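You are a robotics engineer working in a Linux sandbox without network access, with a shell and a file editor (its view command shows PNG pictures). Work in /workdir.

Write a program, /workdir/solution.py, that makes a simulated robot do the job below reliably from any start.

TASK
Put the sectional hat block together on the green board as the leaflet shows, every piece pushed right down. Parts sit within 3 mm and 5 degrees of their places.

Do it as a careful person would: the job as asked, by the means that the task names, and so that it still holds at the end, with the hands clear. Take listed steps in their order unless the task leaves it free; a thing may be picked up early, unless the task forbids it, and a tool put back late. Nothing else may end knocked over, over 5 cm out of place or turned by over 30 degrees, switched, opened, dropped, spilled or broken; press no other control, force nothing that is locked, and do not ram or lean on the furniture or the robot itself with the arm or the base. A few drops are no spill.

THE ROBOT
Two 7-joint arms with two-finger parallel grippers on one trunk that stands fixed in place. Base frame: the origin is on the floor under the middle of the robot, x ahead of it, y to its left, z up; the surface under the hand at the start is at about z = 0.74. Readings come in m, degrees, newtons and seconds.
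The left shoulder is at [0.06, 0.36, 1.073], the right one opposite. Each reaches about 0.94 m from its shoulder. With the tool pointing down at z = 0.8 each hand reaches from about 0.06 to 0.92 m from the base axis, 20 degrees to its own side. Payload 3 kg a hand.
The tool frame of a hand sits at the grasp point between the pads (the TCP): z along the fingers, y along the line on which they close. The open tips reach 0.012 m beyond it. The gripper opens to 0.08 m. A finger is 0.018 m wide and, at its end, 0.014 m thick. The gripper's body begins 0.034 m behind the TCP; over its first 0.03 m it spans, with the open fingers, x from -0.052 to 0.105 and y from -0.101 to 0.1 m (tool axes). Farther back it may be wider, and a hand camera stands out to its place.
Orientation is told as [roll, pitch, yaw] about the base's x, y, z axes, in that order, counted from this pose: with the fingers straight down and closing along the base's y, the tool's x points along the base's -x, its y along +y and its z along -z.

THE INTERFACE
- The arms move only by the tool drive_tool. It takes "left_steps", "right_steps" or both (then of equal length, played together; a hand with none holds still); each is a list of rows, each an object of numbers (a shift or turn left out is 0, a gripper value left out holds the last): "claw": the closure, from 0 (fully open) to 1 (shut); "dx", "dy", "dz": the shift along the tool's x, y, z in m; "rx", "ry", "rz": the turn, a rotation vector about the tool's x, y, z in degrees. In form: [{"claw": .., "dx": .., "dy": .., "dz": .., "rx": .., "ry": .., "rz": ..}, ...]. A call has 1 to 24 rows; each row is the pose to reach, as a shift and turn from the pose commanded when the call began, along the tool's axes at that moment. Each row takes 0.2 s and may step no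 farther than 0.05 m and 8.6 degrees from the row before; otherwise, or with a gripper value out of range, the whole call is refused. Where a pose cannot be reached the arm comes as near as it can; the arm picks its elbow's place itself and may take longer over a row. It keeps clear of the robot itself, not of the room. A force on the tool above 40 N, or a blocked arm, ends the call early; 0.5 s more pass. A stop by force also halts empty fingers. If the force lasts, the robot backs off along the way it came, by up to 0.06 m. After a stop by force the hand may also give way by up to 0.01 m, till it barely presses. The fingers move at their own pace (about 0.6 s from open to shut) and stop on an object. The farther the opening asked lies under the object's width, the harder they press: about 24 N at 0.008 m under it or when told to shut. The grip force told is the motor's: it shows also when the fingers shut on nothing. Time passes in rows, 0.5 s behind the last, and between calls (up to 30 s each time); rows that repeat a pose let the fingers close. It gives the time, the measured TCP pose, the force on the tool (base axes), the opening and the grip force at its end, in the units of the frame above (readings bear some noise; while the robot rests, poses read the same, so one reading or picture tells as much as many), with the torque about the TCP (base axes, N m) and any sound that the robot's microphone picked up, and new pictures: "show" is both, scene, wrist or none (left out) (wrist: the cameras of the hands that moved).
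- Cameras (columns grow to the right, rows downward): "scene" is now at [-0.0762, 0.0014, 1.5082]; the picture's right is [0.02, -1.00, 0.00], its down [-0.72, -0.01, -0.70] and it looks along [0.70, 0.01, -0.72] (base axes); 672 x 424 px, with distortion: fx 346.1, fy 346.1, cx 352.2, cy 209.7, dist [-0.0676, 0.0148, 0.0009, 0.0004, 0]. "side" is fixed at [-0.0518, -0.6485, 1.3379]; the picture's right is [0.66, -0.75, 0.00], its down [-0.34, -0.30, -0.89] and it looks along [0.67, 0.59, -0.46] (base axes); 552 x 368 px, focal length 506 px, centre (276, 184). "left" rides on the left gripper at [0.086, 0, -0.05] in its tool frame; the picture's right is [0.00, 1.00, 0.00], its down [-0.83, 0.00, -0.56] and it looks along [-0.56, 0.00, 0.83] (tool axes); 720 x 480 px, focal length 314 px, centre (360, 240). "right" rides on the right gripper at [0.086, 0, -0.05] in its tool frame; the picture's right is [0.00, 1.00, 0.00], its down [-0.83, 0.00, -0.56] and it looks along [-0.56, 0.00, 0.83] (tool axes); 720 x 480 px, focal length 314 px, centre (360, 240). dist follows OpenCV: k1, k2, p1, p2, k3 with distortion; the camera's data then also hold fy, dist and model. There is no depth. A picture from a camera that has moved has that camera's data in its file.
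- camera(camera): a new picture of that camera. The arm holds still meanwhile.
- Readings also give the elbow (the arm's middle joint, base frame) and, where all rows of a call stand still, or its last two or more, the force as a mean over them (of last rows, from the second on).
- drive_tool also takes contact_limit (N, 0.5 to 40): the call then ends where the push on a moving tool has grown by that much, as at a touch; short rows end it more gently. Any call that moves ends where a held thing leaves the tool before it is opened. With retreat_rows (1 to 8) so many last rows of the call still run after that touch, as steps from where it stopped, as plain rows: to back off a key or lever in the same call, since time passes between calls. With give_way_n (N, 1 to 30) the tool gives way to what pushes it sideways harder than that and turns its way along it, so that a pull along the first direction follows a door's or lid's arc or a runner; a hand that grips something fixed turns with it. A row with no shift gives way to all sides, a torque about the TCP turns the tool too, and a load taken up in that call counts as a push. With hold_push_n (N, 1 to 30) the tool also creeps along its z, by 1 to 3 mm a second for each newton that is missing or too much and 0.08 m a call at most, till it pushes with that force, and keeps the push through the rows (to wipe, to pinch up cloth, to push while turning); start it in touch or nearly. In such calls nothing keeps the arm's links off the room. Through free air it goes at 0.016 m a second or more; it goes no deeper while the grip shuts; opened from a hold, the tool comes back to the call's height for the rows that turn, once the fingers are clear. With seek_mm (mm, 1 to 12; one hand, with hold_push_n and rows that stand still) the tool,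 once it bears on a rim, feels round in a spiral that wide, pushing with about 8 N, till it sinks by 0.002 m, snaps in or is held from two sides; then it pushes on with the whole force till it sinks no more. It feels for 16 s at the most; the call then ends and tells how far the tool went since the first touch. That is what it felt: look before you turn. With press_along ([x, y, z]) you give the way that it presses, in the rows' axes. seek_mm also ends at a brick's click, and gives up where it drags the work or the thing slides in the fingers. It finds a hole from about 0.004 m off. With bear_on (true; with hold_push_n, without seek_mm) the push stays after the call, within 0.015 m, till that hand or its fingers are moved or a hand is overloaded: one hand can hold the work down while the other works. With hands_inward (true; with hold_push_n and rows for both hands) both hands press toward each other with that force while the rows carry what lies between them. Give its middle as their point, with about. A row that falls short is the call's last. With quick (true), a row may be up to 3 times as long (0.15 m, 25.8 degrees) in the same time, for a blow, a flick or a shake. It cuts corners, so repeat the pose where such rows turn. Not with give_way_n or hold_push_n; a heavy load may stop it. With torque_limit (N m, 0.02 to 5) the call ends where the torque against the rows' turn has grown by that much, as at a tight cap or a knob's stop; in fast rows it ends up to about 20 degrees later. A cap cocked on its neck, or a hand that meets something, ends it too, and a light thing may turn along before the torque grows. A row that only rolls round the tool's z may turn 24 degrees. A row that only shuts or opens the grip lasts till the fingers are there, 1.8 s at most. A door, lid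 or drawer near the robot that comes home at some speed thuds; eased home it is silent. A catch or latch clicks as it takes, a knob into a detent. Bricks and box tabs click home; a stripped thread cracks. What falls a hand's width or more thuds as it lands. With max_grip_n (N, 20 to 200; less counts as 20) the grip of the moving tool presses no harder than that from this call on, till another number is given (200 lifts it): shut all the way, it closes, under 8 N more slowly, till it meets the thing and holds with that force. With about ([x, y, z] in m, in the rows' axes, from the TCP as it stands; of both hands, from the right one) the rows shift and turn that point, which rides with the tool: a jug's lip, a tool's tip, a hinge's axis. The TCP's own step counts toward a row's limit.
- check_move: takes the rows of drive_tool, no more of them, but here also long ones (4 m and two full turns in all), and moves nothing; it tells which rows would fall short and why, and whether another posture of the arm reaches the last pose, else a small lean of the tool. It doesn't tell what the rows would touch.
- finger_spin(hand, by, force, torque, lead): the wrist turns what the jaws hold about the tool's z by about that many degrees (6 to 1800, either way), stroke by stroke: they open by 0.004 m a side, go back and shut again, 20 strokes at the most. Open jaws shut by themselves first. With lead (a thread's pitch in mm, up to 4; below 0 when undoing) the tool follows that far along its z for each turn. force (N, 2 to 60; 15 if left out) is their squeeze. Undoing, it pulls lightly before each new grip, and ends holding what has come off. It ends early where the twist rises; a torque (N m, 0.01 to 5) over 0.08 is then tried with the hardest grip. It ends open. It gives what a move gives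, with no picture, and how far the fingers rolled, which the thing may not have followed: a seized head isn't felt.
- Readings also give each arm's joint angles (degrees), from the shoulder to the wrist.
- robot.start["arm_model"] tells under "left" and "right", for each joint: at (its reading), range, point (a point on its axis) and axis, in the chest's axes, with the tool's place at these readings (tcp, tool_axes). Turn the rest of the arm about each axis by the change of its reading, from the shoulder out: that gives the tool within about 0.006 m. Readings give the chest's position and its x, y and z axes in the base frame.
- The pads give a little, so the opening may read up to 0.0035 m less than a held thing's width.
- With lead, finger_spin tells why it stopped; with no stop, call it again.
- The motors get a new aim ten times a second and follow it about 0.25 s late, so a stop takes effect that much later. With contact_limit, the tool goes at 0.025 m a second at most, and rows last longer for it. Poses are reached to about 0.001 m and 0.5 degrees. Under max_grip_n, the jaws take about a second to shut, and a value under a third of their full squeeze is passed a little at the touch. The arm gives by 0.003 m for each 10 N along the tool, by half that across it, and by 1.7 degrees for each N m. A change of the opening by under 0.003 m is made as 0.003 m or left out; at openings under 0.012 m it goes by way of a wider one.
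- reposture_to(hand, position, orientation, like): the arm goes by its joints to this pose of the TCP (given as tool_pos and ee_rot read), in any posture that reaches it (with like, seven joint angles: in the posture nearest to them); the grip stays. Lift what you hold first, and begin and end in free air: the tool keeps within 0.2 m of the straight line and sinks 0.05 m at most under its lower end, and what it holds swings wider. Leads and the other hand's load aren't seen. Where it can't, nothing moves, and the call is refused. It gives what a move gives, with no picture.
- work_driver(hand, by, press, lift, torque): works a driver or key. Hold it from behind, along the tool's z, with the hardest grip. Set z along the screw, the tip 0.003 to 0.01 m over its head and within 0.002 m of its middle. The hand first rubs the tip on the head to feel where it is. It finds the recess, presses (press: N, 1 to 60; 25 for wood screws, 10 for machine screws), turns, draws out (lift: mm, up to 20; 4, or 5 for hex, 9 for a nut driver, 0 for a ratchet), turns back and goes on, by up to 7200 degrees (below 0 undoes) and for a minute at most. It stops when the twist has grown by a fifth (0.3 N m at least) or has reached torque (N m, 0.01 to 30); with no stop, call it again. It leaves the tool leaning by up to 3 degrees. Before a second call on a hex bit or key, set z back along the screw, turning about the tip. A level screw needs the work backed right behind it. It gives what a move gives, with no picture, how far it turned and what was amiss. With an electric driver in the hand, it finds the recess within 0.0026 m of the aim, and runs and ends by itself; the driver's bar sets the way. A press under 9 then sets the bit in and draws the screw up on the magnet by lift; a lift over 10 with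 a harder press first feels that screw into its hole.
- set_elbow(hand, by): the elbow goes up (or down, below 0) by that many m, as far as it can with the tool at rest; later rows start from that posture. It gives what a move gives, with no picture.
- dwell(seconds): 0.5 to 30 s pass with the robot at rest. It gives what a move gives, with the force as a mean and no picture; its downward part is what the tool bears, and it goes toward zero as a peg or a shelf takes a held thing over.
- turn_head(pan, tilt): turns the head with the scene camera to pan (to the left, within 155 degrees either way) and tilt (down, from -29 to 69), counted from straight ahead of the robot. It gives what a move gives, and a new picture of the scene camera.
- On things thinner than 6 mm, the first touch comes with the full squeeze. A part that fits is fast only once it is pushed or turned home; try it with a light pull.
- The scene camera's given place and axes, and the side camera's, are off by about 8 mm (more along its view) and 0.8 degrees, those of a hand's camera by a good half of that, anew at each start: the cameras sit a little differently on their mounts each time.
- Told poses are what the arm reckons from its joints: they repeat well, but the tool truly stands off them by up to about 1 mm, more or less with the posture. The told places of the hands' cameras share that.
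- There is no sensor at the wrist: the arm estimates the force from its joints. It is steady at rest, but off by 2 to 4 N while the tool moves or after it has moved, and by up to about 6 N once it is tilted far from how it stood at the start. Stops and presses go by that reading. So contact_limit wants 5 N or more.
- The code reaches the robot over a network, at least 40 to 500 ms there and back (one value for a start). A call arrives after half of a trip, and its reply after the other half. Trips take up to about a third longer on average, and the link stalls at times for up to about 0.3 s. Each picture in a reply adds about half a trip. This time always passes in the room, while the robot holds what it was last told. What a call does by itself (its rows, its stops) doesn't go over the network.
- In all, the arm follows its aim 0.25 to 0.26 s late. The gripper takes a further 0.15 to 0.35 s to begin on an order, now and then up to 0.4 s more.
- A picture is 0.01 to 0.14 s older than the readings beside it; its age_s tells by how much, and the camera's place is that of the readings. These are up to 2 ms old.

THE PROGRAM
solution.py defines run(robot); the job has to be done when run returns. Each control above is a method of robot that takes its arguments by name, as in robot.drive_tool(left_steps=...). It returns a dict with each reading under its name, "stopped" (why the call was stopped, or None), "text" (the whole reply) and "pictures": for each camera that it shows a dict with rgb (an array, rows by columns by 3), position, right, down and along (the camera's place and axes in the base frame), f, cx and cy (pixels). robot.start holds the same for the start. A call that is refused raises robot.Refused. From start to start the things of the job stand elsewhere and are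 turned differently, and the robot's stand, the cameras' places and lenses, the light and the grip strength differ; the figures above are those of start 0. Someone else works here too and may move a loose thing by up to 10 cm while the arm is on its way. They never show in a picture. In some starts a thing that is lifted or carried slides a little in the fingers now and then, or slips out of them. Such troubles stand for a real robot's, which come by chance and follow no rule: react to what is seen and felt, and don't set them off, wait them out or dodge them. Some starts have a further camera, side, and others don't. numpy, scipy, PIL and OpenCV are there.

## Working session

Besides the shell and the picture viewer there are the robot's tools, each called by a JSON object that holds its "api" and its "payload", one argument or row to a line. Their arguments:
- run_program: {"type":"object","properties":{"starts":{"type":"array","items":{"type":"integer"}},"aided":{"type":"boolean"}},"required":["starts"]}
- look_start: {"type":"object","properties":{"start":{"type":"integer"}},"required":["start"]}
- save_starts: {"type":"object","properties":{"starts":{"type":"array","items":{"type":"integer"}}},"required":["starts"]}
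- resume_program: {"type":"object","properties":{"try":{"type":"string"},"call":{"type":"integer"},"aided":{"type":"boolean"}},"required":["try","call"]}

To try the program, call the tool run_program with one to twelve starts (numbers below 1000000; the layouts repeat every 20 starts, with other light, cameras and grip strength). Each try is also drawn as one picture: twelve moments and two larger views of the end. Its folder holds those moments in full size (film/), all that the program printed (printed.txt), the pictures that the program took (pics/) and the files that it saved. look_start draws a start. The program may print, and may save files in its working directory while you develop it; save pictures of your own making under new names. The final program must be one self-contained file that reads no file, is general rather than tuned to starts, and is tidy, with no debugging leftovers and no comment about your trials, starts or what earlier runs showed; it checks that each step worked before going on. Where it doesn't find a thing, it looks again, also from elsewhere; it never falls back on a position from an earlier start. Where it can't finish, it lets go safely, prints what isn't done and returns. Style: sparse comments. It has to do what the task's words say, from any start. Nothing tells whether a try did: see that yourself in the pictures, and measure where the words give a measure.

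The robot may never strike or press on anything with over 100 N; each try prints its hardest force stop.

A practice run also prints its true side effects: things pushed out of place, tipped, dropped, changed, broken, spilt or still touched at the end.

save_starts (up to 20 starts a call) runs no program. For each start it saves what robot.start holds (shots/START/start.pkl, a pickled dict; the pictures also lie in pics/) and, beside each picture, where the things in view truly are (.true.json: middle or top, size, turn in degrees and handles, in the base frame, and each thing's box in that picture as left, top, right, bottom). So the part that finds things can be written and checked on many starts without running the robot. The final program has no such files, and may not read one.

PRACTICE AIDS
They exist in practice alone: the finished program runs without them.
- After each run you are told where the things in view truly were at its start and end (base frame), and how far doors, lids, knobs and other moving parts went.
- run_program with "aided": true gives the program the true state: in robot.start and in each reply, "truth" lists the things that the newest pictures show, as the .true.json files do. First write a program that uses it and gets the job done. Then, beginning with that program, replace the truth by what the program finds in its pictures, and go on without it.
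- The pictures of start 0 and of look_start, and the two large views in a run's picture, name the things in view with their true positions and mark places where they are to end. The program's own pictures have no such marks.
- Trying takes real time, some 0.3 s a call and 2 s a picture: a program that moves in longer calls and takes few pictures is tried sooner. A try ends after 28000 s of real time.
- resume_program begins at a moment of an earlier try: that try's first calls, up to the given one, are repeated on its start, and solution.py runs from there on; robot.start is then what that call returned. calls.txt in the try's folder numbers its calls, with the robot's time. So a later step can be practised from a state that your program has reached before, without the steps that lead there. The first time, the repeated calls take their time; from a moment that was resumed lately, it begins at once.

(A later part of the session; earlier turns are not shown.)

{"api": "run_program", "payload": {
  "starts": [0],
  "aided": true
}}

```text
start 0: the program ran to its end; ended at 39 s after 44 calls; force stops 0; side effects: none; picture: runs/002_start0/film.png
truly, at the start (base frame, m): long brim piece middle [0.616, 0.214, 0.752], turned -2.0 degrees; short brim piece middle [0.69, 0.3, 0.752], turned 90.0 degrees; crown end piece middle [0.602, -0.195, 0.777], turned -95.0 degrees; crown side piece middle [0.723, -0.164, 0.777], turned -88.0 degrees; sizing slip middle [0.64, -0.362, 0.782], turned -90.0 degrees; long brim piece middle [0.69, 0.38, 0.752], turned 0.0 degrees; short brim piece middle [0.713, 0.47, 0.752], turned 95.0 degrees; crown end piece middle [0.628, -0.292, 0.777], turned -81.0 degrees; crown side piece middle [0.769, -0.34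, 0.777], turned -111.0 degrees; sizing slip middle [0.64, -0.398, 0.782], turned -90.0 degrees; crown wedge middle [0.656, -0.471, 0.777], turned 7.0 degrees; slip holder middle [0.64, -0.38, 0.751], turned -90.0 degrees; leaflet middle [0.938, 0.209, 0.873], turned -89.0 degrees
truly, at the end (base frame, m): long brim piece middle [0.616, 0.214, 0.752], turned -2.0 degrees; short brim piece middle [0.69, 0.3, 0.752], turned 90.0 degrees; crown end piece middle [0.602, -0.195, 0.777], turned -95.0 degrees; crown side piece middle [0.723, -0.164, 0.777], turned -88.0 degrees; sizing slip middle [0.64, -0.362, 0.782], turned -90.0 degrees; long brim piece middle [0.69, 0.38, 0.752], turned 0.0 degrees; short brim piece middle [0.713, 0.47, 0.752], turned 95.0 degrees; crown end piece middle [0.628, -0.292, 0.777], turned -81.0 degrees; crown side piece middle [0.769, -0.34, 0.777], turned -111.0 degrees; sizing slip middle [0.64, -0.398, 0.782], turned -90.0 degrees; crown wedge middle [0.656, -0.471, 0.777], turned 7.0 degrees; slip holder middle [0.64, -0.38, 0.751], turned -90.0 degrees; leaflet middle [0.926, -0.27, 0.873], turned 90.0 degrees; yellow felt flower middle [0.605, 0.58, 0.746], turned -67.0 degrees; blue felt flower middle [0.69, 0.58, 0.746], turned -21.0 degrees; red felt flower middle [0.605, 0.665, 0.746], turned -90.0 degrees
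: [1.7, -20.7, 1.1, 149.5, 0.5, 51.3, 2.3]
right_elbow: [0.0249, -0.359, 1.3979]
left joints allow a turn about the tool's z of: [230.0, -90.0]
chest position: [-0.0003, -0.0001, 1.0729]
chest axes: [[1.0, 0.0002, 0.0001], [-0.0002, 1.0, 0.0], [-0.0001, 0.0, 1.0]]
head pan, tilt: [0.9, 46.0]
dict_keys(['stopped', 'text', 'taken', 'truth', 'pictures'])
taken
left -> [0.74 0.21 0.98] err [-0.3  0.9  1. ] [ 0.16 -0.1  -0.09] F [-1.4, 1.1, 1.1] open 0.08 None t 3.6
left -> [0.82 0.31 0.97] err [ 0.6 -1.1 -0.6] [-0.16 -0.   -0.01] F [-0.4, 2.1, 0.8] open 0.08 None t 6.0
left -> [0.82 0.21 0.97] err [-0.1 -0.1  0.2] [-0.08 -0.    0.14] F [-1.1, 0.9, 1.3] open 0.08 None t 7.2
left -> [0.82 0.11 0.97] err [ 0.1  2.5 -0.9] [ 0.16 -0.   -0.09] F [-1.3, 0.1, -0.1] open 0.08 None t 9.3
left -> [0.8  0.11 0.9 ] err [-0.5 -1.7  0.6] [ 0.16 -0.   -0.09] F [-2.1, 1.2, 0.3] open 0.08 None t 11.1
left -> [0.8  0.21 0.9 ] err [-0.1 -0.8 -0.2] [-0.25 -0.1  -0.17] F [-1.2, 1.6, -0.3] open 0.08 None t 12.4
left -> [0.8  0.31 0.9 ] err [-0.1  0.3 -0.3] [-0.25 -0.1  -0.17] F [-2.1, -0.2, 0.8] open 0.08 None t 13.7
left -> [0.69 0.3  0.92] err [ 0.1 -0.5 -0.5] [ 0.1 -0.2  0.2] F [0.5, -0.3, 0.2] open 0.08 None t 15.3
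left -> [0.69 0.3  0.9 ] err [-0.7  0.4  0.8] [0.09 0.1  0.06] F [0.4, -2.6, 1.7] open 0.08 None t 16.9
left -> [0.66 0.05 0.9 ] err [ 1.1 -0.2 -0.1] [0.27 0.   0.07] F [1.0, -2.2, 1.5] open 0.08 None t 19.0
left -> [0.64 0.05 0.86] err [-0.3 -0.2 -0.2] [-0.3  0.3  0.2] F [0.1, -0.7, 1.0] open 0.08 None t 20.5
left -> [0.58 0.05 0.82] err [ 0.3  1.1 -0.4] [ 0.1  -0.1  -0.18] F [0.4, 0.6, 0.6] open 0.08 None t 21.5
left -> [0.5  0.35 1.  ] err [-0.1 -0.8  0.9] [-0.1 -0.2 -0.1] F [0.4, -0.1, 0.7] open 0.08 None t 24.1
right -> [ 0.62 -0.3   0.98] err [ 0.4 -0.4 -0.1] [ 0.1   0.2  -0.03] F [-1.6, 0.4, 1.4] open 0.08 None t 25.7
right -> [ 0.62 -0.2   0.92] err [-0.7  0.   0.2] [-0.19 -0.2  -0.15] F [-0.1, 0.2, 2.7] open 0.08 None t 27.0
right -> [ 0.62 -0.4   0.92] err [ 1.2  0.2 -0.2] [0.29 0.2  0.02] F [1.9, 2.3, 1.3] open 0.08 None t 28.9
right -> [ 0.5  -0.4   0.86] err [ 1.2 -0.9 -1. ] [-0.29 -0.    0.12] F [1.4, -1.4, -0.3] open 0.08 None t 31.1
right -> [ 0.5  -0.2   0.86] err [-1.4 -0.6 -0.1] [ 0.  -0.1  0.2] F [0.8, 0.0, -0.4] open 0.08 None t 33.7
right -> [ 0.6  -0.25  0.95] err [-0.4  0.5  0.2] [ 0.1 -0.3  0.1] F [-0.7, 0.4, -1.2] open 0.08 None t 36.0
right -> [ 0.65 -0.45  0.92] err [-0.4 -0.7  0.1] [0.17 0.47 0.2 ] F [1.8, 2.2, -0.4] open 0.08 None t 38.3
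```

```bash
cd /workdir; ls -R runs/002_start0 | head -120; head -40 runs/002_start0/printed.txt; head runs/002_start0/calls.txt
```

```text
runs/002_start0:
calls.txt
film
film.png
pics
printed.txt
shots.pkl
solution.py

runs/002_start0/film:
00_0s.png
01_1s.png
02_7s.png
03_7s.png
04_12s.png
05_19s.png
06_24s.png
07_31s.png
08_38s.png
09_38s.png
10_38s.png
11_39s.png

runs/002_start0/pics:
000_left.json
000_left.png
000_right.json
000_right.png
000_scene.json
000_scene.png
000_side.json
000_side.png
002_left.json
002_left.png
003_scene.json
003_scene.png
005_left.json
005_left.png
007_left.json
007_left.png
010_left.json
010_left.png
012_left.json
012_left.png
014_left.json
014_left.png
017_left.json
017_left.png
019_left.json
019_left.png
021_left.json
021_left.png
023_left.json
023_left.png
026_left.json
026_left.png
028_left.json
028_left.png
030_left.json
030_left.png
033_left.json
033_left.png
035_right.json
035_right.png
037_right.json
037_right.png
039_right.json
039_right.png
042_right.json
042_right.png
044_right.json
044_right.png
048_right.json
048_right.png
049_scene.json
049_scene.png
050_side.json
050_side.png
left -> [0.62 0.21 1.06] err [ 0.  -0.4 -0.3] [-0.09  0.1   0.07] F [-0.4, 1.6, 1.5] open 0.08 None t 1.3
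time_s: 1.3
left_tool_pos: [0.62, 0.2096, 1.0597]
left_ee_rot: [-0.1, -19.9, 0.1]
left_force: [-0.4, 1.6, 1.5]
left_ft_torque: [-0.27, -0.15, -0.09]
left_opening: 0.08
left_gripper_force: 0.0
left_joint angles: [11.8, -1.7, 3.9, 128.6, -9.2, 34.2, 22.6]
left_elbow: [0.13, 0.34, 1.3911]
right_tool_pos: [0.4635, -0.3404, 1.0146]
right_ee_rot: [0.0, 0.0, 0.0]
right_force: [1.7, 0.7, 0.8]
right_ft_torque: [-0.03, 0.11, -0.13]
right_opening: 0.08
right_gripper_force: 0.2
right_joint angles: [1.7, -20.7, 1.1, 149.5, 0.5, 51.3, 2.3]
right_elbow: [0.0249, -0.359, 1.3979]
left joints allow a turn about the tool's z of: [230.0, -90.0]
chest position: [-0.0003, -0.0001, 1.0729]
chest axes: [[1.0, 0.0002, 0.0001], [-0.0002, 1.0, 0.0], [-0.0001, 0.0, 1.0]]
head pan, tilt: [0.9, 46.0]
dict_keys(['stopped', 'text', 'taken', 'truth', 'pictures'])
taken
left -> [0.74 0.21 0.98] err [-0.3  0.9  1. ] [ 0.16 -0.1  -0.09] F [-1.4, 1.1, 1.1] open 0.08 None t 3.6
left -> [0.82 0.31 0.97] err [ 0.6 -1.1 -0.6] [-0.16 -0.   -0.01] F [-0.4, 2.1, 0.8] open 0.08 None t 6.0
left -> [0.82 0.21 0.97] err [-0.1 -0.1  0.2] [-0.08 -0.    0.14] F [-1.1, 0.9, 1.3] open 0.08 None t 7.2
left -> [0.82 0.11 0.97] err [ 0.1  2.5 -0.9] [ 0.16 -0.   -0.09] F [-1.3, 0.1, -0.1] open 0.08 None t 9.3
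left -> [0.8  0.11 0.9 ] err [-0.5 -1.7  0.6] [ 0.16 -0.   -0.09] F [-2.1, 1.2, 0.3] open 0.08 None t 11.1
left -> [0.8  0.21 0.9 ] err [-0.1 -0.8 -0.2] [-0.25 -0.1  -0.17] F [-1.2, 1.6, -0.3] open 0.08 None t 12.4
left -> [0.8  0.31 0.9 ] err [-0.1  0.3 -0.3] [-0.25 -0.1  -0.17] F [-2.1, -0.2, 0.8] open 0.08 None t 13.7
left -> [0.69 0.3  0.92] err [ 0.1 -0.5 -0.5] [ 0.1 -0.2  0.2] F [0.5, -0.3, 0.2] open 0.08 None t 15.3
left -> [0.69 0.3  0.9 ] err [-0.7  0.4  0.8] [0.09 0.1  0.06] F [0.4, -2.6, 1.7] open 0.08 None t 16.9
left -> [0.66 0.05 0.9 ] err [ 1.1 -0.2 -0.1] [0.27 0.   0.07] F [1.0, -2.2, 1.5] open 0.08 None t 19.0
left -> [0.64 0.05 0.86] err [-0.3 -0.2 -0.2] [-0.3  0.3  0.2] F [0.1, -0.7, 1.0] open 0.08 None t 20.5
left -> [0.58 0.05 0.82] err [ 0.3  1.1 -0.4] [ 0.1  -0.1  -0.18] F [0.4, 0.6, 0.6] open 0.08 None t 21.5
left -> [0.5  0.35 1.  ] err [-0.1 -0.8  0.9] [-0.1 -0.2 -0.1] F [0.4, -0.1, 0.7] open 0.08 None t 24.1
right -> [ 0.62 -0.3   0.98] err [ 0.4 -0.4 -0.1] [ 0.1   0.2  -0.03] F [-1.6, 0.4, 1.4] open 0.08 None t 25.7
right -> [ 0.62 -0.2   0.92] err [-0.7  0.   0.2] [-0.19 -0.2  -0.15] F [-0.1, 0.2, 2.7] open 0.08 None t 27.0
right -> [ 0.62 -0.4   0.92] err [ 1.2  0.2 -0.2] [0.29 0.2  0.02] F [1.9, 2.3, 1.3] open 0.08 None t 28.9
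1 1.3 s drive_tool
2 1.3 s camera
3 1.4 s camera
4 3.6 s drive_tool
5 3.6 s camera
6 6.0 s drive_tool
7 6.0 s camera
8 7.2 s drive_tool
9 7.3 s camera
10 9.3 s drive_tool
```

```bash
cd /workdir; cat > mont.py <<'EOF'
import sys,cv2,numpy as np
def mont(ims,out,cols=2,rot=True,scale=1):
    ims=[cv2.resize(i[::-1,::-1] if rot else i,None,fx=scale,fy=scale,interpolation=cv2.INTER_CUBIC if scale>1 else cv2.INTER_AREA) for i in ims]
    h=max(i.shape[0] for i in ims); w=max(i.shape[1] for i in ims)
    rows=(len(ims)+cols-1)//cols
    M=np.zeros((rows*h,cols*w,3),np.uint8)
    for k,i in enumerate(ims):
        if i.ndim==2: i=np.dstack([i]*3)
        M[k//cols*h:k//cols*h+i.shape[0],k%cols*w:k%cols*w+i.shape[1]]=i
    cv2.imwrite(out,M)
if __name__=='__main__':
    mont([cv2.imread(f) for f in sys.argv[4:]],sys.argv[1],int(sys.argv[2]),True,float(sys.argv[3]))
EOF
P=runs/002_start0/pics; python3 mont.py tmp/a.png 1 2 $P/005_left.png; python3 mont.py tmp/b.png 2 1.3 $P/007_left.png $P/010_left.png $P/012_left.png $P/014_left.png $P/017_left.png $P/019_left.png
```

```text
(no output)
```

View /workdir/tmp/a.png

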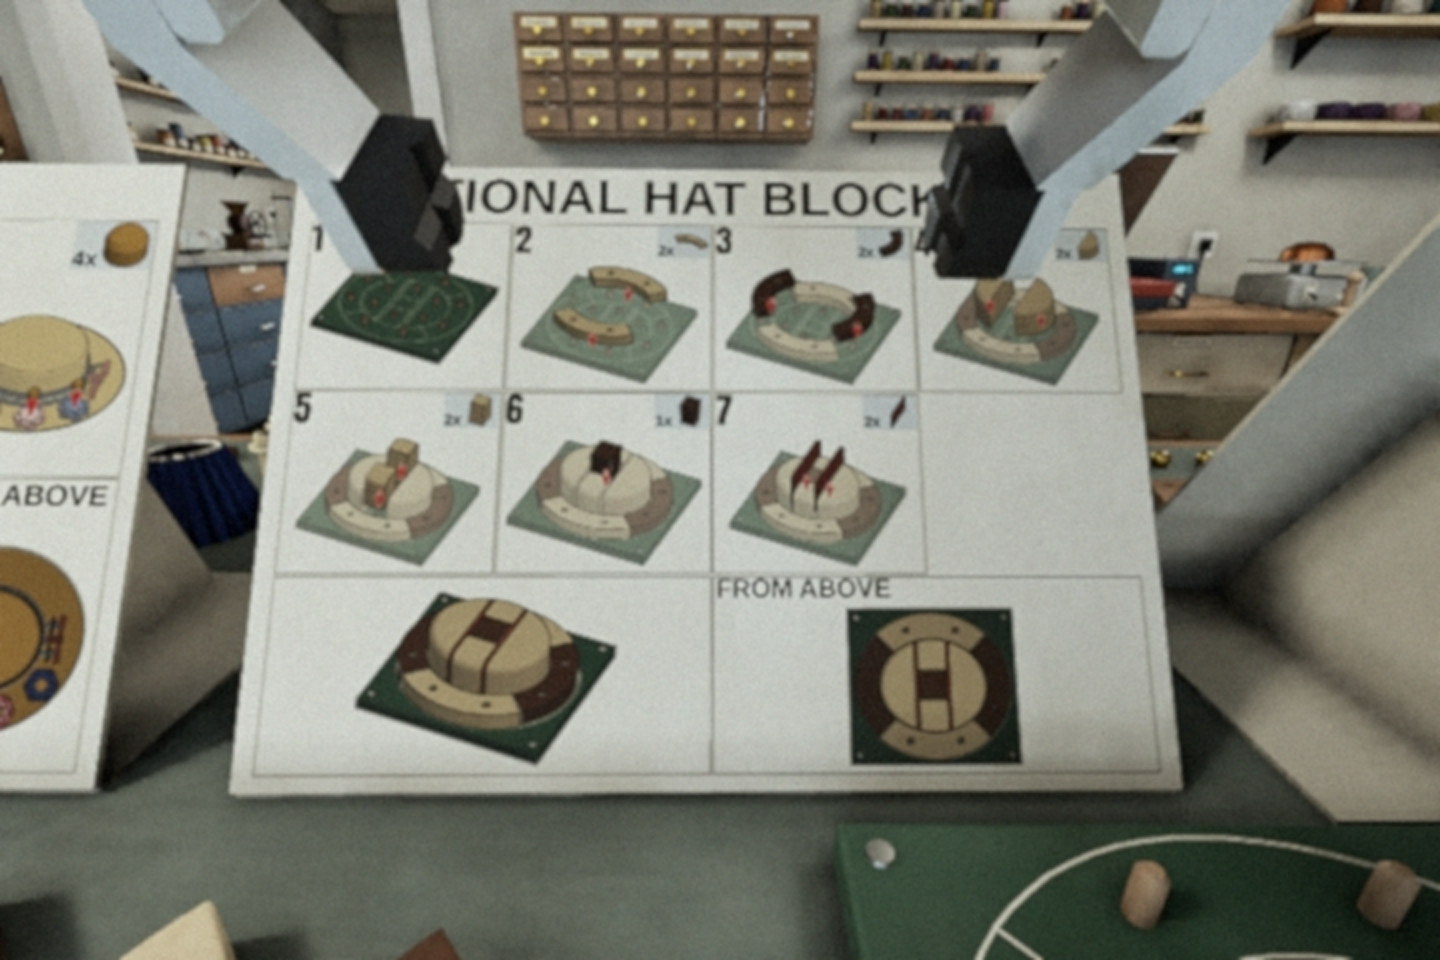

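View /workdir/tmp/b.png

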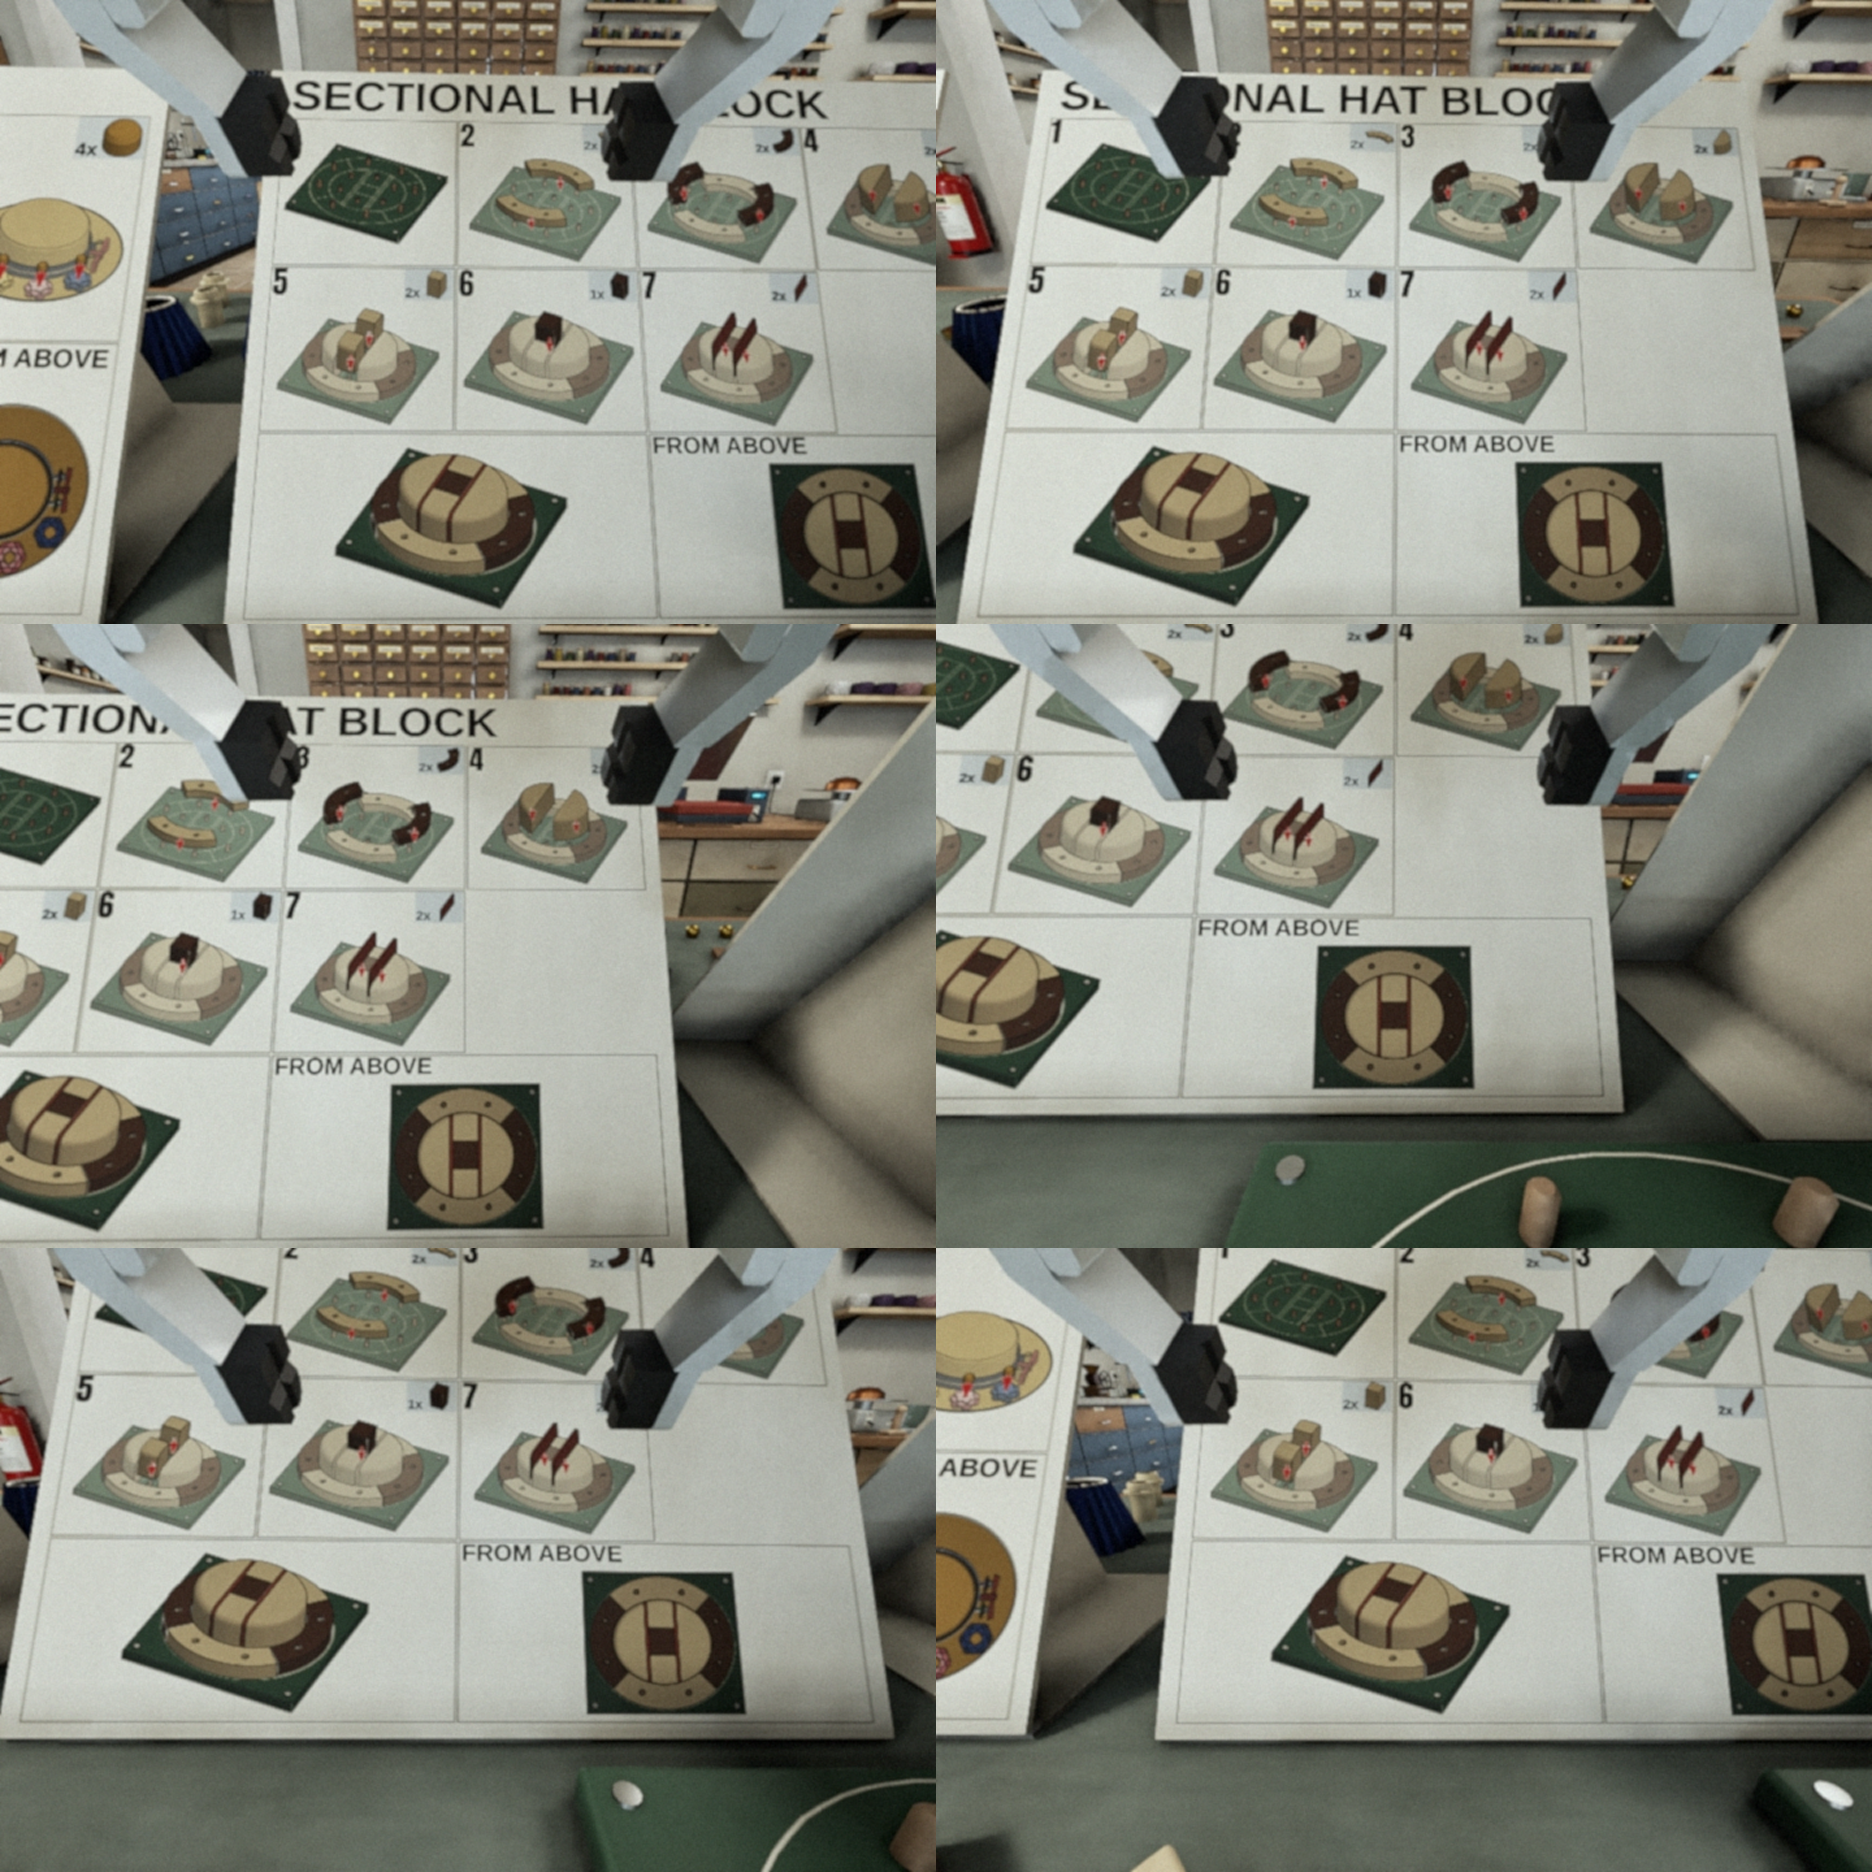

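```bash
cd /workdir; P=runs/002_start0/pics; python3 mont.py tmp/a.png 2 1.35 $P/021_left.png $P/023_left.png $P/026_left.png $P/028_left.png $P/030_left.png $P/033_left.png; python3 mont.py tmp/b.png 2 1.35 $P/035_right.png $P/037_right.png $P/039_right.png $P/042_right.png $P/044_right.png $P/048_right.png
```

```text
(no output)
```

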